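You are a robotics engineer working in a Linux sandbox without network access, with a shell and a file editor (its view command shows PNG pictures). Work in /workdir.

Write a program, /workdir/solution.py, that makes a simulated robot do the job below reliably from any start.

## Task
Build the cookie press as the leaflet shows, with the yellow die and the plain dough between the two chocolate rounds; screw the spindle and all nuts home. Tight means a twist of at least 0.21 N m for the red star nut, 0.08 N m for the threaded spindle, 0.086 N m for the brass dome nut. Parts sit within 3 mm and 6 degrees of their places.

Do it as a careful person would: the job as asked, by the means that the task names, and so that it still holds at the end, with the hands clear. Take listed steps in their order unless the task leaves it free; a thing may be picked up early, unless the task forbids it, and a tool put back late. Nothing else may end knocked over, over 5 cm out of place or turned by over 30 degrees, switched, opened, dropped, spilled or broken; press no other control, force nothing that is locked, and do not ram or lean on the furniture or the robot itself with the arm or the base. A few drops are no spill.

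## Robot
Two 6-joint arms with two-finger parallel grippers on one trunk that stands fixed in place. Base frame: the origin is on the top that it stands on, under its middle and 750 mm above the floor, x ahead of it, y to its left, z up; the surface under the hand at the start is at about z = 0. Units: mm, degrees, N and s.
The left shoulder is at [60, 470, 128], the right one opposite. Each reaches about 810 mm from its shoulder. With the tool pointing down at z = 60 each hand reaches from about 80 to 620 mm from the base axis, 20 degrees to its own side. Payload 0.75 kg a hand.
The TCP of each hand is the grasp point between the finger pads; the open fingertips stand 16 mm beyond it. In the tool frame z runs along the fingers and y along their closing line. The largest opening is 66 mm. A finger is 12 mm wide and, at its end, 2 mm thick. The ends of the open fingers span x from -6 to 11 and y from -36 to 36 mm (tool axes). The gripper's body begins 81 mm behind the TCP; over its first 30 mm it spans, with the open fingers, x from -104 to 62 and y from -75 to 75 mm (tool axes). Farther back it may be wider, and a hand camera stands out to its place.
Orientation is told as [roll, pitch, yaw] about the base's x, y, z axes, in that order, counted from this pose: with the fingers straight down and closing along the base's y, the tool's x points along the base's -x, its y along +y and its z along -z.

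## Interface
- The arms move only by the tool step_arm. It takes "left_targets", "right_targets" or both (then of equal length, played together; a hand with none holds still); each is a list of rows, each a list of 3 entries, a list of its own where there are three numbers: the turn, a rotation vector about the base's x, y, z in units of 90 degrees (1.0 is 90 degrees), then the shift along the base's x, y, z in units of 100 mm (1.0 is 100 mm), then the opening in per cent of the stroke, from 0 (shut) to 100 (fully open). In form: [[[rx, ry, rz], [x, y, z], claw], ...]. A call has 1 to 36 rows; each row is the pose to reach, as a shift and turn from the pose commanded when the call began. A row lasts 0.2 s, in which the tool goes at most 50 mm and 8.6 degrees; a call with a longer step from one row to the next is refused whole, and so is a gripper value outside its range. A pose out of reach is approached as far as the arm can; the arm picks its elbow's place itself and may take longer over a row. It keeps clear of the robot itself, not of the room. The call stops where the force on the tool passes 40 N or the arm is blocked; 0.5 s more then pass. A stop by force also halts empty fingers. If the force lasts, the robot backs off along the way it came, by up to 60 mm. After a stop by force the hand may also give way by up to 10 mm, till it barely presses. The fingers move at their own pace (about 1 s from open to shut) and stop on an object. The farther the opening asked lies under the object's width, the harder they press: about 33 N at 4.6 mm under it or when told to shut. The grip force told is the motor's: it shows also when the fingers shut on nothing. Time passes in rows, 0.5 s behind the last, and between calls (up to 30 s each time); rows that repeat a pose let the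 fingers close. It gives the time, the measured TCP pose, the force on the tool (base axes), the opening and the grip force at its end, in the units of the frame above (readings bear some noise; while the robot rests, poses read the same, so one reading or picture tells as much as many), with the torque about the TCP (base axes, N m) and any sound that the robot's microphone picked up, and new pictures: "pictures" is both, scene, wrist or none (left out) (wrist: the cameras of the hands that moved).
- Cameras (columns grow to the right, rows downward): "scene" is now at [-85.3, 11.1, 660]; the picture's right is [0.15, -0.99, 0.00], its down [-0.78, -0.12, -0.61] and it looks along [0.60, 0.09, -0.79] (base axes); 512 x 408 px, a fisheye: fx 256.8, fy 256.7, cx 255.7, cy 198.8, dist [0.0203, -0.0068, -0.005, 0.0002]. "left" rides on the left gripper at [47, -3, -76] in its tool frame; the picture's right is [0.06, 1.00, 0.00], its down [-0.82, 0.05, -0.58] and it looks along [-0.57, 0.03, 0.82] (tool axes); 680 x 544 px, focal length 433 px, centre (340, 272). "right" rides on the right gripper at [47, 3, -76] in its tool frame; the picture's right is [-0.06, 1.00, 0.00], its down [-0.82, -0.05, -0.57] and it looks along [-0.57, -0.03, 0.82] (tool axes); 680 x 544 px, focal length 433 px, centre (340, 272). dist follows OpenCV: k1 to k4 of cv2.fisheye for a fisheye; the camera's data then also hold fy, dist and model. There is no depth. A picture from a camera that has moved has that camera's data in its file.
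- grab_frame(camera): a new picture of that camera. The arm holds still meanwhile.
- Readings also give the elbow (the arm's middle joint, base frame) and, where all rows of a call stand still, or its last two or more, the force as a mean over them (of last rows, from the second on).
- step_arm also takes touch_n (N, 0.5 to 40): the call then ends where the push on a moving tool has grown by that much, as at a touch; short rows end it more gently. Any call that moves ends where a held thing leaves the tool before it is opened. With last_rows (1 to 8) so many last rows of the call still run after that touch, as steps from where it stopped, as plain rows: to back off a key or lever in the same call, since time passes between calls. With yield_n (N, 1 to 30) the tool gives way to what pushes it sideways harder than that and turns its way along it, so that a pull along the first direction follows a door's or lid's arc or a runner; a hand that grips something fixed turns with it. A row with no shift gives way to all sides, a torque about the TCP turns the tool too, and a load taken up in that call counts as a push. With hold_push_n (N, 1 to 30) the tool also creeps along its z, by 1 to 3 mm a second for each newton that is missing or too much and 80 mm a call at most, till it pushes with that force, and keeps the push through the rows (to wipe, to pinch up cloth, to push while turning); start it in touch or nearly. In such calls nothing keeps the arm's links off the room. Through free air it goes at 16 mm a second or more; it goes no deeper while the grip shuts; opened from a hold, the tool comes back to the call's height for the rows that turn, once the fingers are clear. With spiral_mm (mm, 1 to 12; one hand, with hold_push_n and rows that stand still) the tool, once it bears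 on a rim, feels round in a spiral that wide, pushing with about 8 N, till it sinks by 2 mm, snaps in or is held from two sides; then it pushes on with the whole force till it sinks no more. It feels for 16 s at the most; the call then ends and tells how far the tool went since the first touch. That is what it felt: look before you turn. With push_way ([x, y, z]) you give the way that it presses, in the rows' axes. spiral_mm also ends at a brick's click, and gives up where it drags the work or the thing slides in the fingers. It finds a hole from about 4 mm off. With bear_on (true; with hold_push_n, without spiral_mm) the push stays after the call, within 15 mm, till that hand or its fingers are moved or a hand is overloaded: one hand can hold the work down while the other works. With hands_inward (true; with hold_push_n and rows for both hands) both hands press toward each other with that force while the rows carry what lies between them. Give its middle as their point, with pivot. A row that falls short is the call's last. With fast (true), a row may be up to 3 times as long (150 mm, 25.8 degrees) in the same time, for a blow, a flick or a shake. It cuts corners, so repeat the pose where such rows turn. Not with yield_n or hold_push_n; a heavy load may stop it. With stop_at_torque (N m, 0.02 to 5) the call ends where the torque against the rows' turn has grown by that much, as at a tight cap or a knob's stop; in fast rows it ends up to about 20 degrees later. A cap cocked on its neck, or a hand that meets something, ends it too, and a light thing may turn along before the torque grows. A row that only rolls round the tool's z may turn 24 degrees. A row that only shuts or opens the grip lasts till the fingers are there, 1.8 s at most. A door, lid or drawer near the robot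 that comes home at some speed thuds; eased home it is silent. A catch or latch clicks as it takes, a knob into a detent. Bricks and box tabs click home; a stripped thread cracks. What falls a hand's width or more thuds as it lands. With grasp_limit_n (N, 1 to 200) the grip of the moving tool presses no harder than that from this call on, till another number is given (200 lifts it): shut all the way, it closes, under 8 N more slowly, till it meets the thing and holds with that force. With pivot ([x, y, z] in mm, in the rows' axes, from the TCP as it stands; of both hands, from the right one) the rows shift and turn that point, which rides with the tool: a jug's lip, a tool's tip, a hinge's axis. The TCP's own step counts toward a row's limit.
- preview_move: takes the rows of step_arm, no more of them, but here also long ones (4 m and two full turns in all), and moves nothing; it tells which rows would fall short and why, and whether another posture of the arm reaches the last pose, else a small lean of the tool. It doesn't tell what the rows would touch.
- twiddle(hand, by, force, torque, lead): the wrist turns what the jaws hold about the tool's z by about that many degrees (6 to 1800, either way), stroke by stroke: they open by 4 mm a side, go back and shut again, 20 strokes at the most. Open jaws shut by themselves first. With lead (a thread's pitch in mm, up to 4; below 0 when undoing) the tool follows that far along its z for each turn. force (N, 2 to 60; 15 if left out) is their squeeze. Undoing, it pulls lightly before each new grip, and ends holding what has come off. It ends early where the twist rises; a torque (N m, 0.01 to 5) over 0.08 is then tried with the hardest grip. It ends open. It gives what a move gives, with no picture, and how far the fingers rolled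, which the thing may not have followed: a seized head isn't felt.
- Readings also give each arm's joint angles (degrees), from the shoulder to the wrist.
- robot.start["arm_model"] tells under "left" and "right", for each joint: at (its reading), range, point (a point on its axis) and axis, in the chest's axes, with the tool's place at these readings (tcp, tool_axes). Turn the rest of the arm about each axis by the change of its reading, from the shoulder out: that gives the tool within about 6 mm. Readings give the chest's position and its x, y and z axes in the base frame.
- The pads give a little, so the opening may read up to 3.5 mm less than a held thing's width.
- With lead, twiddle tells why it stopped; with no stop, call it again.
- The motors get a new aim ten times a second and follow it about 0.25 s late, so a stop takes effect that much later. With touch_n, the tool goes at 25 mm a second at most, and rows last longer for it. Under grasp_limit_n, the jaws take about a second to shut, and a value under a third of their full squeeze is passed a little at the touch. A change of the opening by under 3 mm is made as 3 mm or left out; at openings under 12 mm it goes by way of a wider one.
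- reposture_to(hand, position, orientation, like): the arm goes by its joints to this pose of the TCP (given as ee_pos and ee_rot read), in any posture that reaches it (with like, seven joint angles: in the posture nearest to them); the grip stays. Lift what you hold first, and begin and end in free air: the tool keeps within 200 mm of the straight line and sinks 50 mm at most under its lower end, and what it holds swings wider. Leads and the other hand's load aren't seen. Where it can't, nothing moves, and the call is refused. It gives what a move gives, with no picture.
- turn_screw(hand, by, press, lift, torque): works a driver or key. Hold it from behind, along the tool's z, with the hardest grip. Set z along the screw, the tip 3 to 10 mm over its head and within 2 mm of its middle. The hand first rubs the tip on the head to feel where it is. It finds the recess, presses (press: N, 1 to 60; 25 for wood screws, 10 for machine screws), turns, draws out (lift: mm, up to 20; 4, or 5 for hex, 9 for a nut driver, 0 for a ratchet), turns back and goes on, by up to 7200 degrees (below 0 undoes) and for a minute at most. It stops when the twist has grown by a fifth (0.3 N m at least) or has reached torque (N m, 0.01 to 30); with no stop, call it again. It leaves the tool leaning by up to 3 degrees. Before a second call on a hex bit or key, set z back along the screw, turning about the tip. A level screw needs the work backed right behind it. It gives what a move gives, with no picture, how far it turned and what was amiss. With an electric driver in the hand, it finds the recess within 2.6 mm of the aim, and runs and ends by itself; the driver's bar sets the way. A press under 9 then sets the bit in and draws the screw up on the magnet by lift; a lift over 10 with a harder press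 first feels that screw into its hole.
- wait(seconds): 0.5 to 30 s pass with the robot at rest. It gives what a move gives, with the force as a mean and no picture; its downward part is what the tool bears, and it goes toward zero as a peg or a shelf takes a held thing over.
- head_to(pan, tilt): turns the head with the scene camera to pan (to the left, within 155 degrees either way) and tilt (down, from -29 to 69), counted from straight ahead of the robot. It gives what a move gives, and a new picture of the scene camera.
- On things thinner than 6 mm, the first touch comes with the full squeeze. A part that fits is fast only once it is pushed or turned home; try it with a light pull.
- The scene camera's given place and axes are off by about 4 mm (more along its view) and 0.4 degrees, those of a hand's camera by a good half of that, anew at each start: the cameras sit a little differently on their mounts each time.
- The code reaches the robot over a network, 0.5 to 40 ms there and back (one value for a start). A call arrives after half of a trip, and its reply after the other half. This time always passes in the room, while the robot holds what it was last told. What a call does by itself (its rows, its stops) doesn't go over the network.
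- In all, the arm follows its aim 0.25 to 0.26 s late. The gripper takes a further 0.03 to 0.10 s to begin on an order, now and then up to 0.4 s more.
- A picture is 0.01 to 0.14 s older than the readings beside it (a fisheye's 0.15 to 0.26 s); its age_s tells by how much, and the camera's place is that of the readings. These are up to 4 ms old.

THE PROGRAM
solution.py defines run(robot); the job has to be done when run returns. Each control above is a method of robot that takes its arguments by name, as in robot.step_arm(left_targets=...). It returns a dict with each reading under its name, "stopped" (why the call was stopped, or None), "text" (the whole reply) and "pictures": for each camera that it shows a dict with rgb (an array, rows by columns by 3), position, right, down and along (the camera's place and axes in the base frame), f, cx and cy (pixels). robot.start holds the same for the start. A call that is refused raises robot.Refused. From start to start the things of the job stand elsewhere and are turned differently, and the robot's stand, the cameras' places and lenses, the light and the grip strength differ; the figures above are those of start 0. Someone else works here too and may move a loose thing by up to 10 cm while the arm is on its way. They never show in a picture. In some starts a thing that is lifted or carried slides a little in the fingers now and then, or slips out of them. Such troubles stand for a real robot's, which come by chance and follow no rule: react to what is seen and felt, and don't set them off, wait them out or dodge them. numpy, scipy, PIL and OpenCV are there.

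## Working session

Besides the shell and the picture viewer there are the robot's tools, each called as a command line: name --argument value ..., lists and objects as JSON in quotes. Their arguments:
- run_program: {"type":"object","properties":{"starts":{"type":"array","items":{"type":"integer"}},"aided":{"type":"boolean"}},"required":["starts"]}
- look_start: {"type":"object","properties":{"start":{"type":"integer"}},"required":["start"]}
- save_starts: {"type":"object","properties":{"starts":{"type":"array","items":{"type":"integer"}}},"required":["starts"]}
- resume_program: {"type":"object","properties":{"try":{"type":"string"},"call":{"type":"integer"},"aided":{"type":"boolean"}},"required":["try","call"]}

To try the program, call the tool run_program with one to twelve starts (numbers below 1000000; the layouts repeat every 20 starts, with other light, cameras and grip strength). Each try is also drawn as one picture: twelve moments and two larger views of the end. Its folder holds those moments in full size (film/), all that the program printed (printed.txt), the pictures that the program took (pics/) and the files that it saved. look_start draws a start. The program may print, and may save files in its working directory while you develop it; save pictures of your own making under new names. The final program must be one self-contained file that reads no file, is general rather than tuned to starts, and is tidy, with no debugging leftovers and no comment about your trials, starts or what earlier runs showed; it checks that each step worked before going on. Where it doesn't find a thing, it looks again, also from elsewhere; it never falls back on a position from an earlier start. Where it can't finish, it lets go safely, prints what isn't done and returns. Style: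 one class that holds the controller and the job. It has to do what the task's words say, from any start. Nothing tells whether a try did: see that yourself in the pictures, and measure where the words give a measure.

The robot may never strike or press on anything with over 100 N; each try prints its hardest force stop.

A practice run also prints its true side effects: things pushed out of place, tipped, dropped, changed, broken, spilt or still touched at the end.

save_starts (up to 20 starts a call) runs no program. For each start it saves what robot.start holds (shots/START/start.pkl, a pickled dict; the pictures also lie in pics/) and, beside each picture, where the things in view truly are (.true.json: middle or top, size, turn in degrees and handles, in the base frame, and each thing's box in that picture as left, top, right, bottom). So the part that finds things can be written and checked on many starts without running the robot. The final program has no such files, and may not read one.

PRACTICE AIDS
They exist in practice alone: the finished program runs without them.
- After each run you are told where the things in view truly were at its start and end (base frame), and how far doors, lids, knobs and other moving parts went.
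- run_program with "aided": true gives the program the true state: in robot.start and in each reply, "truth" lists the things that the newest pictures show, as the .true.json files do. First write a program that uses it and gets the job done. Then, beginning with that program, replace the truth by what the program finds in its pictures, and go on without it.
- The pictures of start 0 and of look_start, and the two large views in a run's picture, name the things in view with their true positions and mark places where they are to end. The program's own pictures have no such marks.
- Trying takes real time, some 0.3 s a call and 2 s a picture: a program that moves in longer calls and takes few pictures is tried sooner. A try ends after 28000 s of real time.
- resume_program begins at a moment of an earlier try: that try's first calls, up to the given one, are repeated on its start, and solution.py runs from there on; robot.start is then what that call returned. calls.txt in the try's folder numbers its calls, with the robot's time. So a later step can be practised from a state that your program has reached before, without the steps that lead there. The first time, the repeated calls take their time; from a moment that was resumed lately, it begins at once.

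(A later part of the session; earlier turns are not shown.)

```bash
cd /workdir; cat src/40_calib.py src/50_arms.py
```

```text
# ------------------------------------------------------------- calibration

# An arm's errors: joint offsets, joint sag per N m, the offsets of its camera and of its shoulder.
ERROR_SPREAD = np.array([1.5, 1, 1, 3, 3, 3, 0.01, 0.05, 0.15, 0.5, 0.5, 0.3,
                         0.15, 0.15, 0.2, 0.2, 0.2, 0.2, 4, 3, 2, 0.2, 0.2, 0.01])
FINGERTIP_EDGES = np.array([[(8.6, 33, 16), (-1.2, 33, 16)], [(-1.2, 33, 16), (-4.7, 33, -4)],
                            [(8.6, 35, 16), (12.9, 43, -4)]])


def mount_shift(views):
    """How far a hand's camera sits from its given place, told by the open fingertips."""
    rows = []
    for start, end in np.vstack([FINGERTIP_EDGES, FINGERTIP_EDGES * [1, -1, 1]]):
        across = unit(np.cross(end - start, views[0].mount[:3, 3] - start))
        facing = unit(np.cross(across, end - start))
        rows += [np.r_[point, facing, unit(across - facing), 0] for point in np.linspace(start, end, 12)[2:-2]]
    tips = Record(solids=[], edges=np.array(rows), flanks=np.zeros((0, 4)), colour="black")
    blur = Record(camera=np.mean([v.mount for v in views], 0), lab=np.mean([v.lab for v in views], 0),
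                  focal=views[0].focal, centre=views[0].centre, free=np.ones_like(views[0].free))
    return -fit([blur], tips, pose(), pose(), [9, 9, 9, 0.01, 0.01, 0.01], reaches=(30, 16, 8, 4, 2, 2))[:3, 3]


def matched_pairs(first, second):
    """Indices of the features of two views that show the same spot."""
    if min(len(first.spots), len(second.spots)) < 10:
        return np.zeros((0, 2), int)
    likeness = first.marks @ second.marks.T
    best = np.partition(likeness, -2, axis=1)[:, -2:]
    pairs = np.c_[np.arange(len(best)), likeness.argmax(1)][1 - best[:, 1] < 0.6 * (1 - best[:, 0])]
    pixels = first.spots[pairs[:, 0]], second.spots[pairs[:, 1]]
    along = first.camera[:3, 3] + unit(rays(first, pixels[0])) * np.geomspace(100, 800, 30)[:, None, None]
    likely = (unit(along - second.camera[:3, 3]) * unit(rays(second, pixels[1]))).sum(2).max(0) > np.cos(0.14)
    if likely.sum() < 12:
        return pairs[:0]
    flat = [(p[likely] - view.centre) / view.focal for p, view in zip(pixels, (first, second))]
    agree = cv2.findEssentialMat(*flat, np.eye(3), cv2.RANSAC, 0.999, 1 / first.focal)[1]
    return pairs[:0] if agree is None or agree.sum() < 12 else pairs[likely][agree.ravel() > 0]


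def feature_tracks(views):
    """View, spot number and pixel of each sighting of a spot that shows in three views."""
    sift = cv2.SIFT_create(1500, contrastThreshold=0.02)
    for view in views:
        keys, marks = sift.detectAndCompute(cv2.cvtColor(view.rgb, cv2.COLOR_RGB2GRAY), view.free)
        view.spots = np.reshape([key.pt for key in keys], (-1, 2)) - 0.25
        view.marks = unit(np.sqrt(marks)) if keys else None
    starts = np.cumsum([0] + [len(view.spots) for view in views])
    links = np.vstack([matched_pairs(views[a], views[b]) + starts[[a, b]]
                       for a, b in combinations(range(len(views)), 2)])
    graph = sparse.coo_matrix((np.ones(len(links)), tuple(links.T)), shape=(starts[-1],) * 2)
    spot = connected_components(graph, directed=False)[1]
    owner = np.repeat(np.arange(len(views)), np.diff(starts))
    _, twin, twins = np.unique(spot * len(views) + owner, return_inverse=True, return_counts=True)
    keep = twins[twin] == 1
    keep &= np.bincount(spot, keep)[spot] >= 3
    return owner[keep], np.unique(spot[keep], return_inverse=True)[1], np.vstack([v.spots for v in views])[keep]


def block_matrix(blocks, columns, width):
    """A sparse matrix of stacked blocks, each with its own columns."""
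    count, height, _ = blocks.shape
    rows, columns = np.broadcast_arrays(np.arange(count * height).reshape(count, height, 1), columns[:, None])
    return sparse.csr_matrix((blocks.ravel(), (rows.ravel(), columns.ravel())), shape=(count * height, width))


def calibrate(arms, views):
    """Bundle adjustment: sets the arms' errors, and gives the spots that fit well."""
    owner, spot, pixels = feature_tracks(views)
    if len(spot) < 300:
        raise Setback("too little to see for calibrating the arms")
    places = np.zeros((spot.max() + 1, 3))
    for index, view in enumerate(views):
        mine = owner == index
        places[spot[mine]] += view.camera[:3, 3] + 400 * unit(rays(view, pixels[mine]))
    places /= np.bincount(spot)[:, None]
    spread = np.r_[np.tile(ERROR_SPREAD, 2), np.full(6 * len(views), 0.06)]
    for arm in arms:
        arm.errors[12:15] = mount_shift([view for view in views if view.arm is arm])
    expected = np.r_[arms[0].errors, arms[1].errors, np.zeros(6 * len(views))]
    unknown = expected.copy()
    triples = np.arange(places.size).reshape(-1, 3)
    for tolerance in np.maximum(100 * 0.7 ** np.arange(24), 0.5):
        miss, by_place = np.zeros((len(spot), 2)), np.zeros((len(spot), 2, 3))
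        by_error, columns = np.zeros((len(spot), 2, 30)), np.zeros((len(spot), 30), int)
        for index, view in enumerate(views):
            mine, arm = owner == index, view.arm
            slots = np.r_[24 * HANDS.index(arm.hand) + np.arange(24), 48 + 6 * index + np.arange(6)]
            tool, knots, axes = true_chain(arm, view.joints + unknown[slots[24:]])
            view.camera = tool @ mount_error(arm) @ view.mount
            points = places[spot[mine]]
            local = carry(inverse(view.camera), points)
            depth = np.maximum(local[:, 2, None, None], 50)
            rate = np.dstack([np.eye(2) + 0 * depth, -local[:, :2, None] / depth]) * view.focal / depth
            rate = rate @ view.camera[:3, :3].T
            by_joint, by_turn, by_tilt = (
                -rate @ np.radians(np.cross(about, points[:, None] - pivot)).transpose(0, 2, 1)
                for about, pivot in ((axes, knots), (tool[:3, :3].T, tool[:3, 3]), (np.eye(3), knots[0])))
            by_error[mine] = np.dstack([by_joint, by_joint * weight_torques(arm.hand, view.joints),
                                        -rate @ tool[:3, :3], by_turn, -rate, by_tilt, by_joint])
            miss[mine], by_place[mine], columns[mine] = pixels[mine] - project(view, points), rate, slots
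        weight = 1 / np.hypot(tolerance, norm(miss))[:, None]
        outer = block_matrix(by_error * weight[:, None], columns, len(unknown))
        inner = block_matrix(by_place * weight[:, None], triples[spot], places.size)
        firmness = np.tile(np.eye(3) * 1e-5, (len(places), 1, 1))
        np.add.at(firmness, spot, by_place.transpose(0, 2, 1) @ by_place * weight[:, None] ** 2)
        give = block_matrix(np.linalg.inv(firmness), triples, places.size)
        link, pull = outer.T @ inner, (miss * weight).ravel()
        matrix = (outer.T @ outer - link @ give @ link.T).toarray() + np.diag(spread ** -2)
        step = np.linalg.solve(matrix, outer.T @ pull - link @ (give @ (inner.T @ pull)) - (unknown - expected) / spread ** 2)
        places += np.clip(give @ (inner.T @ pull - link.T @ step), -80, 80).reshape(-1, 3)
        unknown += step
        for arm, errors in zip(arms, unknown[:48].reshape(2, 24)):
            arm.errors = errors.copy()
    dbg("calibrated", len(places), np.median(norm(miss)), np.bincount(owner, norm(miss) < 1), '\n', arms[0].errors, '\n', arms[1].errors, '\n', np.sqrt(np.diag(np.linalg.inv(matrix)))[:48].reshape(2, 24))
    return places[np.bincount(spot, norm(miss) < 0.8) >= 3]


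# -------------------------------------------------------------- controller

# Tool poses of the left arm (place; roll, pitch, yaw), mirrored for the right one.
CALIBRATION_POSES = (
    ((360, 160, 270), 0, -10, -40), ((420, 140, 310), -30, -10, -30), ((390, 140, 360), -20, -10, 40),
    ((400, 300, 380), -30, 20, 30), ((240, 410, 380), -30, -10, 40), ((300, 340, 340), -20, -50, 10),
    ((190, 190, 320), 30, -50, -30), ((150, 180, 285), -40, -10, -10), ((150, 260, 290), -40, 0, 60),
    ((280, 420, 200), -40, -10, 30))
SURVEY_POSES = (
    ((270, 530, 230), 0, 15, 0), ((420, 500, 230), 0, 10, 0), ((410, 340, 250), 0, 10, 0),
    ((330, 330, 250), 0, 15, 0), ((220, 330, 260), 0, 15, 0), ((140, 160, 260), -15, 15, 0),
    ((250, 140, 260), -10, 15, 0), ((350, 140, 260), -15, 15, 0))
PARKING_POSE = ((250, 400, 270), 0, 0, 0)
OPEN = 66.0
EYE, GAZE = np.array([47.0, 0, -76]), unit(np.array([-0.42, 0, 0.91]))
WORK_SPOT = np.array([165.0, 56, 0])
POST_REACH = 475.0
TRAIL_LENGTH = 100.0


class Setback(Exception):
    """A step did not work this time."""


def cheapest(options, failure="no way to do it"):
    """The option whose first entry is least."""
    best = min(options, key=lambda option: option[0], default=None)
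    if best is None:
        raise Setback(failure)
    return best


def ways_round(at, step):
    """A part's pose, spun to each of the ways that it can be gripped."""
    if abs(at[2, 2]) < 0.5:
        return [spun(at, heading(at[2, :2]) + spin) for spin in (0, 180)]
    return [spun(at, spin) for spin in range(0, 360, step)]


def fit_step(thing):
    """The turn between the ways that a part can be fitted."""
    return 180 if thing.form.repeat == 180 else 10


def misplacement(base):
    """How far a pose of the base is from one where both arms can work on it."""
    posts = carry(base, [X * POST_X, -X * POST_X])
    return max(norm((base[:3, 3] - WORK_SPOT) * [0.5, 1, 0]), norm((posts - SHOULDER["left"])[:, :2]).max() - POST_REACH)


def trail(base, x, way):
    """The base's pose after each 10 mm that its collar at x is dragged along a way."""
    collar = base @ pose(X * x)
    for _ in range(33):
        yield collar @ pose(-X * x)
        collar = moved(collar, 10 * way, turn(np.degrees(10 / TRAIL_LENGTH) * np.sign(x) * np.cross(collar[:3, 0], way)))


def sided(arm, place, roll, pitch, yaw):
    side = SIDE[arm.hand]
    return tool_pose(np.multiply(place, [1, side, 1]), roll * side, pitch, yaw * side)


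def paced(hand, path, speed):
    """Rows along a dense joint path that speed up and slow down gently; speed is in mm a row."""
    tools = [chain(hand, joints)[0] for joints in path]
    steps = np.array([offset(b, a) for a, b in zip(tools, tools[1:])])
    costs = np.max([norm(steps[:, :3]), norm(steps[:, 3:]) * 5.8, np.abs(np.diff(path, axis=0)).max(1) * 3.5], 0)
    costs = np.r_[0, np.cumsum(costs + 1e-9)]
    for count in range(1, 1000):
        ramp = np.arange(1, count + 1)
        profile = np.minimum(np.minimum(ramp, ramp[::-1]) * 14.0 - 6.0, speed)
        if profile.sum() >= costs[-1]:
            break
    marks = np.cumsum(profile) / profile.sum() * costs[-1]
    return list(np.transpose([np.interp(marks, costs, column) for column in np.transpose(path)]))


class CookiePress:
    """The controller and the job."""

    def __init__(self, robot):
        self.robot = robot
        self.dice = np.random.default_rng(0)
        self.arms = [Record(hand=hand, errors=np.zeros(24), cast=np.ones(3), lead=np.zeros(6), strain=np.zeros(6),
                            opening=OPEN, load=None, parked=True) for hand in HANDS]
        self.things = {}
        self.fixtures = robot_points()
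        self.note(robot.start)

    # ---- moving

    def note(self, reply):
        """Takes the arms' state from a reply."""
        for arm in self.arms:
            arm.reading = tool_pose(reply[arm.hand + "_ee_pos"], *reply[arm.hand + "_ee_rot"])
            arm.joints = joints_for(arm.hand, arm.reading)
            arm.tool = true_chain(arm, arm.joints)[0]
            arm.width = reply[arm.hand + "_gripper_width"]
            if arm.load:
                self.put(arm.load, arm.tool @ arm.hold)
        self.reply = reply

    def play(self, *moves, **options):
        """Plays joint rows, given as (arm, rows), leading each joint by its friction."""
        for first in range(0, max(len(rows) for _, rows in moves), 36):
            count = min(36, max(len(rows) for _, rows in moves) - first)
            targets, orders = {}, []
            for arm, rows in moves:
                origin = chain(arm.hand, arm.joints + arm.lead)[0]
                before, lead, targets[arm.hand + "_targets"] = arm.joints, arm.lead, []
                for index in range(first, first + count):
                    joints = rows[min(index, len(rows) - 1)]
                    limit = friction_play(arm.hand, joints) * (1 if count < 3 else 0.7)
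                    lead = np.clip(lead + 12 * (joints - before), -limit, limit)
                    step = offset(chain(arm.hand, joints + lead)[0], origin)
                    targets[arm.hand + "_targets"].append(
                        [(step[3:] / 90).tolist(), (step[:3] / 100).tolist(), 100 * arm.opening / OPEN])
                    before = joints
                orders.append((arm, arm.joints, before, lead))
            self.note(self.robot.step_arm(**targets, **options))
            for arm, start, goal, lead in orders:
                lag, limit = goal + lead - arm.joints, friction_play(arm.hand, goal)
                if self.reply["stopped"]:
                    arm.lead, arm.strain = np.zeros((2, 6))
                else:
                    sliding = (count == 1) & ((arm.joints - start) * np.sign(lead) > 0.2)
                    arm.lead = np.where(sliding, lead, np.clip(lag, -limit, limit))
                    arm.strain = arm.strain + lag - arm.lead
            if self.reply["stopped"]:
                raise Setback(self.reply["stopped"])

    def sweep(self, arm, stations, speed=42.0):
        """Rows that take the arm's joints through these stations."""
        stations = [arm.joints] + list(stations)
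        return [row for a, b in zip(stations, stations[1:]) for row in paced(arm.hand, np.linspace(a, b, 25), speed)]

    def glide(self, arm, tool, speed=20.0, **options):
        """Moves the tool along a straight line."""
        path = [arm.joints] + [readings_for(arm, blend(arm.tool, tool, s)) for s in np.linspace(0.1, 1, 10)]
        if min(joint_room(joints) for joints in path[1:]) < -8:
            raise Setback("out of reach")
        self.play((arm, paced(arm.hand, path, speed)), **options)

    def nudge(self, arm, tool, tip, advance=(0, 0, 0)):
        """One small step that brings a point of the tool, above all, toward its aim, and then on by advance.

        The big joints stick and jump, so the wrist stands in for small moves of theirs.
        """
        at, points, axes = true_chain(arm, arm.joints)
        weights = np.array([1, 1, 0.3, 0.9, 0.9, 1.5])
        miss = (0.75 * offset(tool @ pose(tip), at @ pose(tip)) + np.r_[advance, 0, 0, 0]) * weights
        rates = np.c_[np.radians(np.cross(axes, carry(at, tip) - points)), axes].T * weights[:, None]
        free = np.ones(6, bool)
        for _ in range(3):
            step = np.zeros(6)
            used = rates[:, free]
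            step[free] = np.linalg.solve(used.T @ used + 0.01 * np.eye(free.sum()), used.T @ miss)
            free[:3] &= (np.abs(step) > np.where(step * arm.lead > 0, 0.08, 0.25))[:3]
        self.play((arm, [arm.joints + step]))

    def settle(self, arm, tool, tip, within=0.6):
        """Corrects the tool until a point of it is this near to its aim sideways."""
        for tolerance in within + 0.02 * np.arange(16):
            miss = offset(tool @ pose(tip), arm.tool @ pose(tip))
            dbg("  settle", miss)
            if norm(miss[:2]) < tolerance and abs(miss[2]) < 0.6 + tolerance and norm(miss[3:]) < 0.2 + tolerance:
                return
            self.nudge(arm, tool, tip)

    def feel(self, arm, tool, tip, stride, way=-Z, press=3.0):
        """Steps along a way toward a pose until the tool trails its aim by `press`; tells how far is left."""
        def left():
            return (carry(tool, tip) - carry(arm.tool, tip)) @ way

        pressed = 0.0
        while pressed < press and left() > 0.5 and norm(np.array(self.reply[arm.hand + "_ft_force"])) < 30:
            before = left()
            step = np.clip(before, 1.5, stride)
            arm.strain *= pressed > 0
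            self.nudge(arm, moved(tool, -way * before), tip, way * step)
            pressed = max(0.0, pressed + 0.97 * step - (before - left()) - 0.4)
            dbg("  feel", offset(tool @ pose(tip), arm.tool @ pose(tip)), round(pressed, 1), self.reply[arm.hand + "_ft_force"], arm.width)
        return left()

    def relax(self, arm):
        """Takes back what the arm was told beyond where it got to."""
        count = 1 + int(norm(arm.strain * JOINT_LEVERS) / 20)
        share = arm.strain / count
        for _ in range(count):
            arm.lead = arm.lead + share
            self.play((arm, [arm.joints]))
        arm.strain = np.zeros(6)

    def set_fingers(self, arm, opening, **options):
        arm.opening = min(opening, OPEN)
        self.play((arm, [arm.joints] * 2), **options)

    def move_both(self, station):
        self.play(*[(arm, self.sweep(arm, [joints_for(arm.hand, sided(arm, *station))])) for arm in self.arms])

    def obstacles(self, arm, spared=None):
        """Points on all that this arm has to keep clear of."""
        other = self.arms[arm is self.arms[0]]
        spared = [thing.name for root in (spared, arm.load) if root for thing in self.family(root)]
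        parked = carry(sided(other, *PARKING_POSE), hand_body(OPEN).corners)
        return np.vstack([self.fixtures, parked] + [carry(thing.at, thing.form.skin[::2])
                                                    for thing in self.things.values() if thing.name not in spared])

    def travel(self, arm, tool):
        """Takes the tool to a pose round all obstacles, with the other arm out of the way."""
        other = self.arms[arm is self.arms[0]]
        if not other.parked:
            self.park(other)
        arm.parked = False
        load = carry(arm.hold, arm.load.form.skin) if arm.load else None
        body, points = hand_body(max(arm.width, arm.opening), load), self.obstacles(arm)
        goal = readings_for(arm, tool)
        if joint_room(goal) < -6:
            raise Setback("out of reach")
        for margin in (18, 10, 5):
            stations = route(arm, body, goal, points, margin, self.dice)
            if stations is not None:
                dbg("travel", arm.hand, margin, len(stations), goal.round())
                return self.play((arm, self.sweep(arm, stations, 6 + 2 * margin)))
        raise Setback("no free way for the arm")

    def park(self, arm):
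        self.travel(arm, sided(arm, *PARKING_POSE))
        arm.parked = True
```

```bash
cd /workdir; cat src/60_look.py src/80_job.py; cat build.py mk.py dev_log.py dv.py ed.py py
```

```text
    # ---- looking

    def look(self, *arms):
        """A view from each of these hands, taken at rest."""
        self.play(*[(arm, [arm.joints]) for arm in arms], pictures="wrist")
        return [self.view_from(arm) for arm in arms]

    def view_from(self, arm):
        picture = self.reply["pictures"][arm.hand]
        camera = pose(picture["position"], turn(turn_of(np.transpose([picture[k] for k in ("right", "down", "along")]))))
        view = Record(arm=arm, joints=arm.joints, mount=inverse(arm.reading) @ camera, rgb=picture["rgb"],
                      focal=picture["f"], centre=np.array([picture["cx"], picture["cy"]]) - 0.5, width=arm.width)
        develop(view)
        return view

    def look_at(self, point, earlier=(), subject=None, distances=(150, 210, 280)):
        """A view of a point from a free stance, and from another side than the earlier views."""
        ring, others, body, options = point + at_height(circle(14, 8), 0), self.others(subject), hand_body(OPEN), []
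        for arm in self.arms:
            points = self.obstacles(arm)
            for distance, pitch, yaw in product(distances, (10, -10, -30), range(-90, 91, 22)):
                tool = tool_pose(point, 0, pitch, heading(point - SHOULDER[arm.hand]) + yaw) @ pose(-EYE - distance * GAZE)
                joints, eye = readings_for(arm, tool), carry(tool, EYE)
                if joint_room(joints) > 0 and tool[2, 3] > 90 and arm_gap(arm, body, joints, points) > 18:
                    novelty = min([35] + [angle(eye - point, view.camera[:3, 3] - point) for view in earlier]) / 35
                    cost = distance / 400 + norm((joints - arm.joints) * JOINT_LEVERS) / 1200 + 0.3 * arm.parked
                    options.append((cost - novelty - 2 * uncovered(eye, ring, others).mean(), arm, tool))
        _, arm, tool = cheapest(options, "no stance to look from")
        self.travel(arm, tool)
        arm.opening = OPEN
        return self.look(arm)

    # ---- knowing where things are

    def others(self, thing):
        return [(other.form, other.at) for other in self.things.values() if other is not thing]

    def family(self, thing):
        """A thing and all that is fitted on it."""
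        return [thing] + [member for other in self.things.values() if other.parent == thing.name
                          for member in self.family(other)]

    def put(self, thing, at):
        for member in self.family(thing)[1:]:
            member.at = at @ inverse(thing.at) @ member.at
        thing.at = pose(at[:3, 3], turn(turn_of(at)))

    def survey(self):
        """Calibrates the arms, and finds the fixtures and all things."""
        self.play(*[(arm, self.sweep(arm, [arm.joints + [0, -7, 0, 0, 7, 0]])) for arm in self.arms])
        views = []
        for station in CALIBRATION_POSES + SURVEY_POSES:
            self.move_both(station)
            views += self.look(*self.arms)
        spots = calibrate(self.arms, views)
        for arm in self.arms:
            arm.cast = colour_cast([view for view in views[:2 * len(CALIBRATION_POSES)] if view.arm is arm])
        for view in views:
            develop(view)
        self.move_both(PARKING_POSE)
        self.leaflet = leaflet_points(spots, self.dice)
        self.fixtures = np.vstack([self.fixtures, self.leaflet])
        missing = []
        for kind, form in FORMS.items():
            for name in [step.part for step in LEAFLET if step.part.startswith(kind)] or [kind]:
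                thing = Record(name=name, form=form, grasp=GRASPS.get(kind), at=pose(-Z * 1e3), parent=None)
                self.things[name] = thing
                if not self.search(thing, views, self.tiles()):
                    missing.append(thing)
        self.level(views)
        for colour, height in (("board or mat", 10), ("cloth", 30), ("cloth", 50)):
            points = coloured_points(views, colour, height)
            for thing in self.things.values():
                if thing.form.colour != "teal" and lowest(thing.form, thing.at) < height - 5:
                    points = points[norm((points - middle_of(thing.form, thing.at))[:, :2]) > thing.form.radius + height / 4]
            self.fixtures = np.vstack([self.fixtures, points])
        for thing in missing:
            self.hunt(thing)

    def level(self, views):
        """Tilts and shifts the arms' frame so that the upright things stand on their supports."""
        things = [thing for thing in self.things.values() if angle(thing.at[:3, 2], Z) < 1 and thing.at[2, 3] > -5]
        places = np.array([fit(best_views(views, thing.form, thing.at, 5), thing.form, thing.at, thing.at,
                               [3, 3, 3, 0.05, 0.05, 3], self.others(thing))[:3, 3] for thing in things])
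        heights, use = wrap(places[:, 2], 10), np.ones(len(places), bool)
        for tolerance in (2, 1, 1):
            plane = np.linalg.lstsq(at_height(places[use, :2], 1), heights[use], rcond=None)[0]
            use = np.abs(at_height(places[:, :2], 1) @ plane - heights) < tolerance
        dbg("level", plane * [57, 57, 1], heights - at_height(places[:, :2], 1) @ plane)
        change = pose(-Z * plane[2], swing(np.r_[-plane[:2], 1], Z))
        for arm in self.arms:
            shoulder = pose(SHOULDER[arm.hand])
            arm.errors[18:] = offset(change @ stepped(shoulder, arm.errors[18:]), shoulder)
        for view in views:
            view.camera = change @ view.camera
        for thing in self.things.values():
            if thing.at[2, 3] > -5:
                self.put(thing, at_rest(views, thing.form, change @ thing.at, self.others(thing))[1])
        self.note(self.reply)

    def tiles(self, middle=(0, 0, 0), radius=np.inf):
        """Places on the table to search, round a middle and in front of the leaflet."""
        tiles = grid(range(30, 600, TILE), range(-500, 680, TILE), [0])
        foot = self.leaflet[self.leaflet[:, 2] == 0]
        front = np.interp(tiles[:, 1], foot[:, 1], foot[:, 0], np.inf, np.inf)
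        return tiles[(norm((tiles - middle)[:, :2]) < radius) & (tiles[:, 0] < front + 10)]

    def search(self, thing, views, tiles):
        """Finds a loose thing in these views, however it lies; tells whether it did."""
        form, hits = thing.form, [(0, None)]
        for tilt in form.tilts:
            hits += [(score, at) for score, at in candidates(views, form, tiles, tilt, self.others(thing))
                     if norm(self.leaflet - middle_of(form, at)).min() > 16]
            score, at = max(hits, key=lambda hit: hit[0])
            if score > 0.92 * form.clarity:
                break
        dbg("search", thing.name, round(score, 2), at is not None and (middle_of(form, at), angle(at[:3, 2], Z).round()))
        if score > 0.7 * form.clarity:
            self.put(thing, at)
        return score > 0.7 * form.clarity

    def hunt(self, thing):
        """Looks for a loose thing, from where it was last known outward."""
        last = middle_of(thing.form, thing.at) * [1, 1, 0]
        places = sorted(grid((130, 280, 430), range(-400, 600, 160), [0]), key=lambda place: norm(place - last))
        for place in [last] + places if thing.at[2, 3] > -50 else places:
            views = []
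            for _ in range(3):
                views += self.look_at(place + Z * 20, views, thing, (260, 330))
                if len(views) > 1 and self.search(thing, views, self.tiles(place, 170)):
                    return
        raise Setback(f"the {thing.name} is nowhere to be seen")

    def track(self, thing, views, near, far):
        """Brings a thing's pose up to date from these views; tells whether they show it."""
        score, at = polish(views, thing.form, thing.at, near, far, self.others(thing), self.dice)
        dbg_fit(self, thing, views, score, at)
        if score > 0.6 * thing.form.clarity:
            self.put(thing, at)
        return score > 0.6 * thing.form.clarity

    def track_upright(self, thing, views):
        return self.track(thing, views, [1.5, 1.5, 0.3, 0.15, 0.15, 1], [5, 5, 0.3, 0.15, 0.15, 4])

    def measure_load(self, arm, views):
        """Sees how the held part sits in the fingers."""
        near, far = (covariance(slack, arm.tool) for slack in ([1, 0.5, 0.7, 0.7, 1.5, 1], [4, 0.7, 4, 1, 7, 2]))
        if not self.track(arm.load, views, near, far) and arm.width < arm.load.grasp.width - 5:
            raise Setback(f"the {arm.load.name} has left the fingers")
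        arm.hold = inverse(arm.tool) @ arm.load.at

    # ---- the job

    def fetch_base(self):
        """Drags the base, stroke by stroke, to where both arms can work on it."""
        base = self.things["base"]
        for _ in range(6):
            dbg("base", base.at[:3, 3], heading(base.at[:3, 0]), misplacement(base.at))
            if misplacement(base.at) < 14:
                return
            _, arm, tool, shift, end = cheapest(self.strokes(base), "the base cannot be dragged")
            dbg("stroke", round(_), arm.hand, readings_for(arm, tool).round(), shift, end[:3, 3], heading(end[:3, 0]))
            self.grip(arm, base, tool)
            start = arm.tool
            self.feel(arm, moved(start, shift), Z * 8, 12, unit(shift), press=70)
            end = moved(end, (offset(arm.tool, start)[:3] - shift) * [1, 1, 0])
            self.let_go(arm, 24, 70)
            self.put(base, end)
            self.hunt(base)
        raise Setback("the base does not come to the work spot")

    def strokes(self, base):
        """The ways to drag the base by a collar, along the line that the fingers close on.

        Each is a cost, an arm, the tool's first pose, its shift and the base's last pose.
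        """
        hand, slab = hand_body(base.grasp.width + 20), hand_body(0, base.form.skin)
        slab.limits = slab.limits[-1:]
        around = [self.obstacles(arm, base) for arm in self.arms]
        for x, veer in product((POST_X, -POST_X), range(-72, 73, 8)):
            way = turn(Z * veer) @ unit((WORK_SPOT - base.at[:3, 3]) * [1, 1, 0])
            poses = list(trail(base.at, x, way))
            gaps = np.array([hand_gap(slab, at, around[0], 10) for at in poses])
            scrapes = np.maximum.accumulate(np.minimum(gaps[0] + np.arange(len(poses)), 10) - gaps)
            costs = [misplacement(at) for at in poses] + scrapes + scrapes ** 2 / 4
            for (arm, points), pitch, skew in product(zip(self.arms, around), (-54, -62, -70), (-102, -90, -78, 78, 90, 102)):
                tool = pose(carry(base.at, X * x), turn(Z * (heading(way) + skew))) @ grip_pose(base.grasp, pitch)
                risk = 0.0
                for index in range(costs.argmin() + 1):
                    tools = [backed(moved(tool, 10 * index * way), back) for back in (0, 35, 70)]
                    stations = [readings_for(arm, at) for at in tools]
                    room = min(map(joint_room, stations))
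                    gap = room > 0 and min(*(3 * hand_gap(hand, inverse(poses[index]) @ at, base.form.skin) for at in tools),
                                           *(arm_gap(arm, hand, joints, points) for joints in stations))
                    if gap < 7:
                        break
                    risk = max(risk, 20 / (room + 3) + 80 / gap + abs(abs(skew) - 90) / 5)
                    if index > 1:
                        yield costs[index] + risk, arm, tool, 10 * index * way, poses[index]

    def fit_part(self, step):
        thing = self.things[step.part]
        arm = self.bring(thing, step)
        if step.thread:
            self.screw(arm, step)
        self.let_go(arm)
        self.put(thing, spun(self.seat_of(step), heading((inverse(self.seat_of(step)) @ thing.at)[:3, 0])))
        self.inspect(thing, self.look(arm))
        dbg("seated", step.part, offset(thing.at, self.seat_of(step)))
        thing.parent = step.onto

    def screw(self, arm, step):
        dbg_state(self, step.part)
        pitch, twist = step.thread
        for _ in range(10):
            self.note(self.robot.twiddle(hand=arm.hand, by=400, force=15, torque=twist, lead=pitch))
            dbg("twiddle", offset(arm.load.at, self.seat_of(step)), arm.joints, arm.width, self.reply["stopped"], [l for l in self.reply["text"].splitlines() if not l.startswith(("left_", "right_", "chest", "head"))], list(self.reply))
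            arm.opening = arm.width
            if self.reply["stopped"]:
                break
            self.look(arm)
            seat = self.seat_of(step)
            self.settle(arm, self.aim(arm, moved(seat, Z * (arm.load.at[2, 3] - seat[2, 3])), arm.tool), arm.hold[:3, 3])
import sys,glob
s=''.join(open(f).read() for f in sorted(glob.glob('/workdir/src/*.py')))
if len(sys.argv)>1: s+=open('/workdir/dev_log.py').read()+''.join(open(f).read() for f in sys.argv[1:])
else: s=''.join(l for l in s.splitlines(True) if not l.strip().startswith('dbg'))
open('/workdir/solution.py','w').write(s)
compile(s,'solution.py','exec')
# python mk.py LAST [run_dir:STATE[:LAST][:snippet.py] ...]  dev build: fresh starts run steps -1..LAST; resumed ones pick the saved state that matches the arms
import sys,os,zlib,base64,re
s='def steps(s,a,b):\n    for k in range(a,b+1):\n        dbg_state(s,k)\n        s.fetch_base() if k<0 else s.fit_part(LEAFLET[k])\n    dbg_state(s,b+1)\n'
if 'def persist' in open('src/80_job.py').read(): s=s.replace('s.fetch_base() if k<0 else s.fit_part(LEAFLET[k])','s.persist(s.fetch_base,FOOTING) if k<0 else s.persist(s.fit_part,LEAFLET[k])')
s+='def main(robot):\n    s=CookiePress(robot)\n'
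for a in sys.argv[2:]:
    d,k,*rest=a.split(':');d='runs/'+d
    line=re.findall(r'\[(\d+) (\d+)s\] STATE %s call'%k,open(d+'/log.txt').read())[-1];print(d,k,'call',line[0],'(add the resumed calls)' ,'t',line[1])
    s+='    if abs(robot.start["time_s"]-%s)<2.5:\n'%line[1]
    s+='        restore(s,%r)\n'%base64.b85encode(zlib.compress(open(f'{d}/state{k}.pkl','rb').read())).decode()
    if len(rest)>1: s+=''.join('        '+l for l in open(rest[1]))
    else: s+=f'        steps(s,{k},{rest[0] if rest else 16})\n'
    s+='        return\n'
s+=f'    assert robot.start["time_s"]<1,robot.start["time_s"]\n    s.survey()\n    steps(s,-1,{sys.argv[1]})\n'
open('/tmp/main.py','w').write(s);os.system('python build.py /tmp/main.py')


# ---- development only
import pickle, time, traceback, builtins
class Logged:
    def __init__(s, robot):
        s.robot=robot; s.start=robot.start; s.Refused=robot.Refused; s.log=[('start',{},s.slim(robot.start))]; s.f=open('log.txt','w')
    def slim(s,r):
        r=dict(r)
        if r.get('pictures'):
            r['pictures']={k:dict(v,rgb=cv2.imencode('.png',v['rgb'])[1].tobytes()) for k,v in r['pictures'].items()}
        return r
    def __getattr__(s,n):
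        def f(**k):
            try: r=getattr(s.robot,n)(**k)
            except s.Refused as e:
                s.log.append((n,k,'Refused: '+str(e))); raise
            s.log.append((n,k,s.slim(r))); s.t=r.get('time_s',s.t)
            return r
        return f
    t=0
def dbg(*a):
    builtins.print('[%d %.0fs]'%(len(ROBOT.log)-1,ROBOT.t),*a,file=ROBOT.f,flush=True)
import os
FITS=[]
def dbg_skip(*a): pass
def dbg_fit(s,thing,views,score,at):
    n=len(ROBOT.log)-1
    dbg('fit',thing.name,round(score,2),offset(at,thing.at),at[:3,3])
    FITS.append((n,thing.name,thing.at,at,score,{k:t.at for k,t in s.things.items()},[(v.call,v.arm.hand,v.camera,v.tool,v.arm.cast,cv2.imencode('.png',v.free)[1]) for v in views]))
def dbg_state(s,k):
    d={a:b for a,b in s.__dict__.items() if a not in('robot','reply')}
    d['things']={n:Record(**dict(t.__dict__,form=None,grasp=None)) for n,t in s.things.items()}
    d['arms']=[Record(**dict(a.__dict__,load=a.load and a.load.name)) for a in s.arms]
    pickle.dump(d,open('state%s.pkl'%k,'wb'));dbg('STATE',k,'call',len(ROBOT.log)-1)
def restore(s,blob):
    import base64,zlib
    s.__dict__.update(pickle.loads(zlib.decompress(base64.b85decode(blob))))
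    for n,t in s.things.items(): k=n.rstrip(' 12');t.form=FORMS[k];t.grasp=GRASPS.get(k)
    for a in s.arms: a.load=a.load and s.things[a.load]
    s.note(s.reply)
_vf=CookiePress.view_from
def _view_from(s,arm):
    v=_vf(s,arm);v.call=len(ROBOT.log)-1;return v
CookiePress.view_from=_view_from
def run(robot):
    global ROBOT
    np.set_printoptions(suppress=True,precision=2,linewidth=200)
    ROBOT=Logged(robot)
    try: main(ROBOT)
    except Exception: dbg(traceback.format_exc()); builtins.print(traceback.format_exc()[-600:])
    finally: pickle.dump(ROBOT.log,open('log.pkl','wb'));pickle.dump(FITS,open('fits.pkl','wb'))
import sys,glob,pickle,os,time
sys.path.insert(0,'/workdir')
from mont import mont
from plot import plot
for _f in sorted(glob.glob('/workdir/src/*.py'))[:0]: pass
exec(compile(''.join(open(f).read() for f in sorted(glob.glob('/workdir/src/*.py'))),'/workdir/solution.py','exec'))
np.set_printoptions(suppress=True,precision=2,linewidth=200)
dbg=print
def load(run):
    return pickle.load(open(glob.glob(f'/workdir/runs/{run}/log.pkl')[0],'rb'))
def full(r):
    r=dict(r)
    if r.get('pictures'): r['pictures']={k:dict(v,rgb=cv2.imdecode(np.frombuffer(v['rgb'],'u1'),1)) for k,v in r['pictures'].items()}
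    return r
def cal(n):
    V,P,T=pickle.load(open(f'/tmp/cal{n}.pkl','rb'))
    for v in V: v.free=np.ones(v.rgb.shape[:2],'u1')
    for v in V[:2]: v.arm.cast=colour_cast([u for u in V[:20] if u.arm is v.arm])
    for v in V: develop(v)
    return V,P,T
NS=(1,2,4,5,7,8,9,14,15,16)
def crop(v,c,mm,S=300,items=(),others=()):
    c=np.asarray(c,float);p=project(v,c);k=S/(mm*v.focal/carry(inverse(v.camera),c)[2])
    im=cv2.warpAffine(np.ascontiguousarray(v.rgb[...,::-1]),np.c_[-k*np.eye(2),S/2+k*p],(S,S),flags=cv2.INTER_CUBIC)
    for form,at in items:
        e=visible_edges(v,form,at,[o for o in list(items)+list(others) if o[1] is not at])
        for q,o in zip(S/2-(e.pixels-p)*k,e.outline): cv2.circle(im,(q*16).astype(int),12,(255,0,255) if o else (0,0,255),-1,cv2.LINE_AA,4)
    return im
def nearest(V,c,r=15):
    c=np.asarray(c,float);pts=c+grid((-r,r),(-r,r),(0,))
    return sorted([v for v in V if in_sight(v,pts,()).all()],key=lambda v:norm(v.camera[:3,3]-c))
SPIN={1:(382,225,23,115),2:(446,281,23,32),4:(357,328,22,90),7:(430,330,53,-90),16:(456,509,12,89),0:(398,506,12,0)}
DOME={1:(452,-341,21),2:(442,-211,21),5:(407,-163,21),16:(471,-241,21)}
KEY={'base':'base','dish':'dish','cradle':'cradle','cup':'cup','yellow fl':'yellow die','barrel':'barrel','choc':'chocolate dough','plain':'plain dough','piston':'piston','spacer':'spacer','bridge':'bridge','star nut':'star nut','hand grip':'hand grip'}
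def truth_items(T):
    return [(k,pose(t['centre'][:2]+t['foot_top_z'][:1],turn(Z*t['yaw'])),t.get('tilt',0)) for t in T for s,k in KEY.items() if s in t['name']]
def overlay(v,items):
    im=np.ascontiguousarray(v.rgb[...,::-1])
    for form,at in items:
        e=visible_edges(v,form,at,[o for o in items if o[1] is not at])
        for q,o in zip(e.pixels,e.outline): cv2.circle(im,(q*16).astype(int),12,(255,0,255) if o else (0,0,255),-1,cv2.LINE_AA,4)
    return im
def truth(n,T):
    G=pickle.load(open('/tmp/gt.pkl','rb'))[n]
    return [(k,G@a,t) for k,a,t in truth_items(T)]
def fits(run): return pickle.load(open(f'/workdir/runs/{run}/fits.pkl','rb'))
def fviews(log,f):
    V=[]
    for call,h,cam,tool,cast,free in f[6]:
        r=full(log[call][2]);p=r['pictures'][h]
        v=Record(arm=Record(hand=h,errors=np.zeros(24),cast=cast),joints=np.zeros(6),mount=pose(),rgb=p['rgb'],focal=p['f'],centre=np.array([p['cx'],p['cy']])-.5,width=r[h+'_gripper_width'],call=call)
        v.free=cv2.imdecode(free,0);develop(v);v.rgb=p['rgb'];v.camera,v.tool,v.free=cam,tool,cv2.imdecode(free,0);v.joints=joints_for(h,tool_pose(r[h+'_ee_pos'],*r[h+'_ee_rot']));V.append(v)
    return V
FORM=lambda n:FORMS[n.rstrip(' 12')]
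def show(specs,out='v/a.png',cols=4,S=400,mm=None):
    ims=[];L=[]
    for run,name,lo,hi in specs:
        log=load(run)
        for f in fits(run):
            if f[1].startswith(name) and lo<=f[0]<=hi:
                fm=FORM(f[1])
                for v in fviews(log,f):
                    ims.append(crop(v,middle_of(fm,f[3]),mm or 2.8*np.hypot(fm.radius,fm.height/2),S,[(fm,f[3])],[(FORM(k),a) for k,a in f[5].items() if k!=f[1]]));L.append(f'{run[-2:]} {v.call} {f[1]} {f[4]:.2f}')
    mont(ims,out,cols,labels=L)
import glob
def sub(a,b,n=1):
    hit=[f for f in glob.glob('/workdir/src/*.py') if a in open(f).read()]
    assert len(hit)==1,(hit,a)
    s=open(hit[0]).read();assert s.count(a)==n,(s.count(a),a)
    open(hit[0],'w').write(s.replace(a,b))
def fn(name,new):
    import re
    for f in glob.glob('/workdir/src/*.py'):
        s=open(f).read();m=re.search(r'^( *)def %s\(.*\n(?:(?:\1 +.*)?\n)*'%name,s,re.M)
        if m:
            tail=m.group(0)[len(m.group(0).rstrip('\n')):]
            open(f,'w').write(s[:m.start()]+(new.strip('\n')+tail if new else '')+s[m.end():]);return
    raise KeyError(name)
#!/bin/bash
OMP_NUM_THREADS=1 OPENBLAS_NUM_THREADS=1 PYTHONPATH=$PYTHONPATH:/workdir OPENBLAS_NUM_THREADS=1 exec python "$@"
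```

```bash
cd /workdir; cat src/70_handle.py; cat fake.py; ls exp runs; df -h /workdir; free -m
```

```text
    # ---- planning

    def stance(self, arm, tools, checks, points):
        """The cost and pose of the best of these tool poses; checks are (body, rise, way back)."""
        best = np.inf, None
        for tool in tools:
            if joint_room(readings_for(arm, tool)) < 0:
                continue
            stations = [readings_for(arm, backed(moved(tool, Z * rise), back)) for _, rise, back in checks]
            room = min(map(joint_room, stations))
            cost = 3 / (room + 3) + abs(stations[0][5]) / 600 + abs(stations[0][3]) / 400 if room > 0 else np.inf
            for (body, _, _), joints in zip(checks, stations):
                if cost < best[0]:
                    gap = arm_gap(arm, body, joints, points, 14)
                    cost += 1 / (gap + 0.5) if gap > 0.4 else np.inf
            if cost < best[0]:
                best = cost, tool
        return best

    def placing(self, arm, thing, grip, seats, step, points):
        """The cost and tool pose of the best way to set a thing, held like this, on one of these seats."""
        loose = hand_body(thing.grasp.width + 8)
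        loaded = hand_body(thing.grasp.width, carry(inverse(grip), thing.form.skin))
        checks = [(loose, rise, 0) for rise in np.linspace(step.fall, step.entry + 10, 3)]
        return self.stance(arm, [at @ grip for seat in seats for at in ways_round(seat, fit_step(thing))],
                           checks + [(loose, step.fall, 35), (loaded, step.entry + 20, 0)], points)

    def plan(self, thing, seats, step):
        """The best arm and tool poses for taking a thing to one of these seats, or None."""
        hold, options = thing.grasp, []
        wide, loose = hand_body(min(hold.width + 14, OPEN)), hand_body(hold.width + 8)
        for arm in self.arms:
            points = self.obstacles(arm, thing)
            for pitch in [0] if step.thread else sorted(range(-90, 91, 10), key=abs):
                cost = (pitch / 45) ** 2 + abs(pitch) / 100
                if options and cost + 0.8 > cheapest(options)[0]:
                    continue
                grip = grip_pose(hold, pitch, 0 if step.thread else 3)
                loaded = hand_body(hold.width, carry(inverse(grip), thing.form.skin))
                taking, pick = self.stance(arm, [at @ grip for at in ways_round(thing.at, hold.step)],
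                                           [(wide, 0, 0), (wide, 0, 20), (wide, 0, 45), (loose, 25, 0),
                                            (loaded, hold.lift, 0)], points)
                if pick is None:
                    continue
                setting, place = self.placing(arm, thing, grip, seats, step, points)
                if place is not None:
                    options.append((cost + taking + setting, Record(arm=arm, pick=pick, place=place, grip=grip)))
                    dbg("  option", arm.hand, pitch, round(taking, 2), round(setting, 2), readings_for(arm, pick).round(), readings_for(arm, place).round())
        return cheapest(options)[1] if options else None

    # ---- handling

    def grip(self, arm, thing, tool):
        """Goes to a thing, looks at it once more and shuts the fingers on it."""
        hold, grip = thing.grasp, inverse(thing.at) @ tool
        arm.opening = min(hold.width + 14, OPEN)
        self.travel(arm, backed(tool, 45))
        lean = 0.1 if angle(thing.at[:3, 2], Z) < 1.5 else 2
        if not self.track(thing, self.look(arm), [1.5, 1.5, 0.4, lean, lean, 2], [5, 5, 0.4, lean, lean, 6]):
            raise Setback(f"the {thing.name} is no longer there")
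        tool, tip = thing.at @ grip, Z * 13
        self.glide(arm, backed(tool, 24))
        if self.feel(arm, tool, tip, 8, tool[:3, 2]) > 2:
            raise Setback(f"something is in the way to the {thing.name}")
        self.settle(arm, tool, tip, 0.7)
        self.set_fingers(arm, 0, grasp_limit_n=hold.force)
        dbg("gripped", thing.name, arm.width, self.reply[arm.hand + "_finger_force"])
        if not -4.5 < arm.width - hold.width < 2.5:
            raise Setback(f"the grip on the {thing.name} failed")
        arm.strain = np.zeros(6)
        arm.load, arm.hold = thing, inverse(arm.tool) @ thing.at
        arm.hold[1, 3] -= carry(arm.hold @ grip, tip)[1]

    def let_go(self, arm, gap=8, back=35):
        self.relax(arm)
        thing, arm.load = arm.load, None
        self.set_fingers(arm, thing.grasp.width + gap)
        self.glide(arm, backed(arm.tool, back), 12)

    def seat_of(self, step):
        return self.things[step.onto].at @ step.place

    def aim(self, arm, seat, like):
        """The tool pose, turned about like the given one, at which the load is on a seat."""
        spin = heading((inverse(seat) @ like @ arm.hold)[:3, 0])
        if fit_step(arm.load) == 180:
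            spin -= wrap(spin, 180)
        return spun(seat, spin) @ inverse(arm.hold)

    def sight(self, arm, step, hover):
        """Looks past the load at what it is to go onto, from both sides, and at the load itself."""
        target, load = self.things[step.onto], arm.load
        mouth = carry(self.seat_of(step), Z * step.entry)
        rim = carry(target.at, target.form.edges[:, :3])
        rim = rim[(np.abs(rim[:, 2] - mouth[2]) < 2) & (norm(rim - mouth) < load.form.radius + 12)][::2]
        body, points = hand_body(arm.width, carry(arm.hold, load.form.skin)), self.obstacles(arm)
        view, views = self.look(arm)[0], []
        self.measure_load(arm, [view])
        mount = inverse(arm.tool) @ view.camera
        for side in (1, -1):
            options = []
            for aside, ahead, rise in product((12, 25, 45), (0, 15, 30), (0, 25, 60, 110)):
                tool = moved(hover, side * aside * hover[:3, 1] + ahead * np.cross(hover[:3, 1], Z) + Z * rise)
                joints = readings_for(arm, tool)
                if joint_room(joints) > 0 and arm_gap(arm, body, joints, points) > 7:
                    view.camera = tool @ mount
                    seen = in_sight(view, rim, [(load.form, tool @ arm.hold)]).mean()
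                    options.append((norm([aside - 25, ahead, rise]) / 200 - seen, tool))
                    dbg_skip("  sight", aside, ahead, rise, seen)
            self.travel(arm, cheapest(options + [(1, hover)])[1])
            views += self.look(arm)
            self.measure_load(arm, views[-1:])
            hide(views[-1], load.form, load.at)
        self.put(load, pose(-Z * 1e3))
        seen = self.track_upright(target, views)
        self.note(self.reply)
        if not seen and target.parent is None:
            raise Setback(f"the {target.name} is no longer there")

    def set_in(self, arm, step, like):
        """Lines the load up with its seat and feels it down as far as the hand goes."""
        self.travel(arm, moved(like, Z * (step.entry + 20)))
        for attempt, shift in enumerate([(0, 0), (0, 0), *circle(1.5, 3), *circle(1.8, 3, 60)]):
            if attempt in (0, 1, 5):
                self.sight(arm, step, moved(self.aim(arm, self.seat_of(step), like), Z * (step.entry + 14)))
            tool = moved(self.aim(arm, self.seat_of(step), like), (*shift, 0))
            tip = arm.hold[:3, 3]
            self.travel(arm, moved(tool, Z * (step.entry + 7)))
            self.settle(arm, moved(tool, Z * (step.entry + 2.5)), tip)
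            inside = step.entry - 6 if step.thread else max(step.fall, step.entry - 6)
            left = self.feel(arm, moved(tool, Z * inside), tip, 2.5) + inside
            if left < inside + 1 and not step.thread:
                left = self.feel(arm, moved(tool, Z * step.fall), tip, 7) + step.fall
            dbg("set in", step.part, attempt, "left", round(left, 1), "depth", round(step.entry - left, 1))
            if left < (step.entry - 1 if step.thread else step.fall + 1.5):
                return
            self.relax(arm)
            self.glide(arm, moved(arm.tool, Z * (step.entry + 10 - left)), 10)
        raise Setback(f"the {step.part} does not go in")

    def bring(self, thing, step):
        """Takes a thing to its seat, by way of a stand or the table where one grip won't do."""
        plan = self.plan(thing, [self.seat_of(step)], step)
        if not plan:
            self.hand_on(thing)
            plan = self.plan(thing, [self.seat_of(step)], step)
        if not plan:
            raise Setback(f"no grip takes the {thing.name} to its place")
        self.lift(plan, thing)
        self.set_in(plan.arm, step, plan.place)
        return plan.arm

    def lift(self, plan, thing):
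        self.grip(plan.arm, thing, plan.pick)
        self.glide(plan.arm, moved(plan.arm.tool, Z * thing.grasp.lift), 14)

    def hand_on(self, thing):
        """Stands a thing upright where it can be gripped from above."""
        plan = self.plan(thing, *self.stands_for(thing))
        if not plan:
            raise Setback(f"the {thing.name} cannot be gripped")
        self.lift(plan, thing)
        self.put_down(plan.arm)
        self.locate(thing, self.look(plan.arm))

    def stands_for(self, thing):
        """The seats on which a thing can be left standing, and the way onto them."""
        if thing.name == STAND.part:
            return [self.seat_of(STAND)], STAND
        return [pose(place) for place in self.free_places(thing)], seating(thing.name, None, 0, 0)

    def put_down(self, arm):
        """Stands the load in a safe place and lets go."""
        thing, grip = arm.load, inverse(arm.hold)
        seats, step = self.stands_for(thing)
        place = self.placing(arm, thing, grip, seats, step, self.obstacles(arm))[1]
        if place is None:
            raise Setback(f"there is no place to put the {thing.name} down")
        if step is STAND:
            self.set_in(arm, step, place)
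        else:
            self.travel(arm, moved(place, Z * 20))
            self.measure_load(arm, self.look(arm))
            self.feel(arm, self.aim(arm, place @ inverse(grip), place), arm.hold[:3, 3], 5)
        self.let_go(arm)

    def free_places(self, thing):
        """A few clear places on the table, as near as may be to both arms."""
        places, points = grid(range(110, 400, 15), range(-150, 200, 15), [0]), self.obstacles(self.arms[0], thing)
        room = np.array([(norm((points - place)[:, :2]) - 0.25 * points[:, 2]).min() for place in places])
        reach = np.max([norm(places - SHOULDER[hand]) + 40 * SIDE[hand] for hand in HANDS], 0)
        return places[np.argsort(reach - 8 * np.minimum(room, thing.form.radius + 25))[:3]]

    def inspect(self, thing, views=()):
        """Sees from two or three sides whether a thing is about where it should be."""
        views = list(views)
        for count in (2, 3):
            while len(views) < count:
                views += self.look_at(middle_of(thing.form, thing.at), views, thing)
            if self.track(thing, views, [1.5, 1.5, 1.5, 1.5, 1.5, 10], [3, 3, 5, 6, 6, 20]):
                return views
        return None

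    def locate(self, thing, views=()):
        """Finds a loose thing again."""
        views = self.inspect(thing, views)
        if not views:
            self.hunt(thing)
        elif lowest(thing.form, thing.at) < max(SUPPORTS) + 2:
            self.put(thing, at_rest(views, thing.form, thing.at, self.others(thing))[1])

import sys,pickle,os,numpy as np
sys.path.insert(0,'/workdir')
import solution as S
from scipy.spatial.transform import Rotation as Rot
class Fake:
    class Refused(Exception):pass
    def __init__(s,n):
        s.start=pickle.load(open(f'/workdir/shots/{n}/start.pkl','rb'));s.L=dict(s.start)
    def step_arm(s,**k):
        L=dict(s.L)
        for h in('left','right'):
            if h+'_targets' in k:
                assert len(k[h+'_targets'])<=36
                T0=T1=S.tool_pose(L[h+'_ee_pos'],*L[h+'_ee_rot'])
                for r in k[h+'_targets']:
                    T=S.moved(T0,100*np.array(r[1]),S.turn(90*np.array(r[0])));d=S.offset(T,T1);T1=T
                    assert S.norm(d[:3])<50 and S.norm(d[3:])<8.6,d
                L[h+'_ee_pos']=T[:3,3].round(1).tolist();L[h+'_ee_rot']=Rot.from_matrix(T[:3,:3]@S.DOWN).as_euler('xyz',degrees=True).round(1).tolist()
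                n=len(k[h+'_targets']);L[h+'_gripper_width']=r[2]*.66 or L[h+'_gripper_width']-(14 if L[h+'_gripper_width']<65 else 10)
        L['time_s']+=.5+.2*n
        s.L=L;return L
    def __getattr__(s,n): return lambda **k:s.L
os.chdir('/tmp');S.run(Fake(int(sys.argv[1])))
exp:
base.py
close.py
collect.py
det.py
dims.py
dry.py
feas.py
fric.py
gauge.py
kin.py
mkcal.py
scenefit.py
slide.py
tiny.py

runs:
002_start7
003_start0
004_start0
005_start1
005_start19
005_start3
006_start1
006_start14
006_start15
006_start16
006_start2
006_start4
006_start5
006_start7
006_start8
006_start9
007_start0
008_start16
008_start7
009_start0
009_start1
009_start7
010_start0
011_start7
012_start0
012_start1
012_start14
012_start2
012_start3
012_start4
012_start5
012_start6
012_start8
012_start9
013_start7
Filesystem      Size  Used Avail Use% Mounted on
/dev/vda        252G  4.2G   77G   6% /
               total        used        free      shared  buff/cache   available
Mem:            3984         280        3734          13         186        3704
Swap:              0           0           0
```

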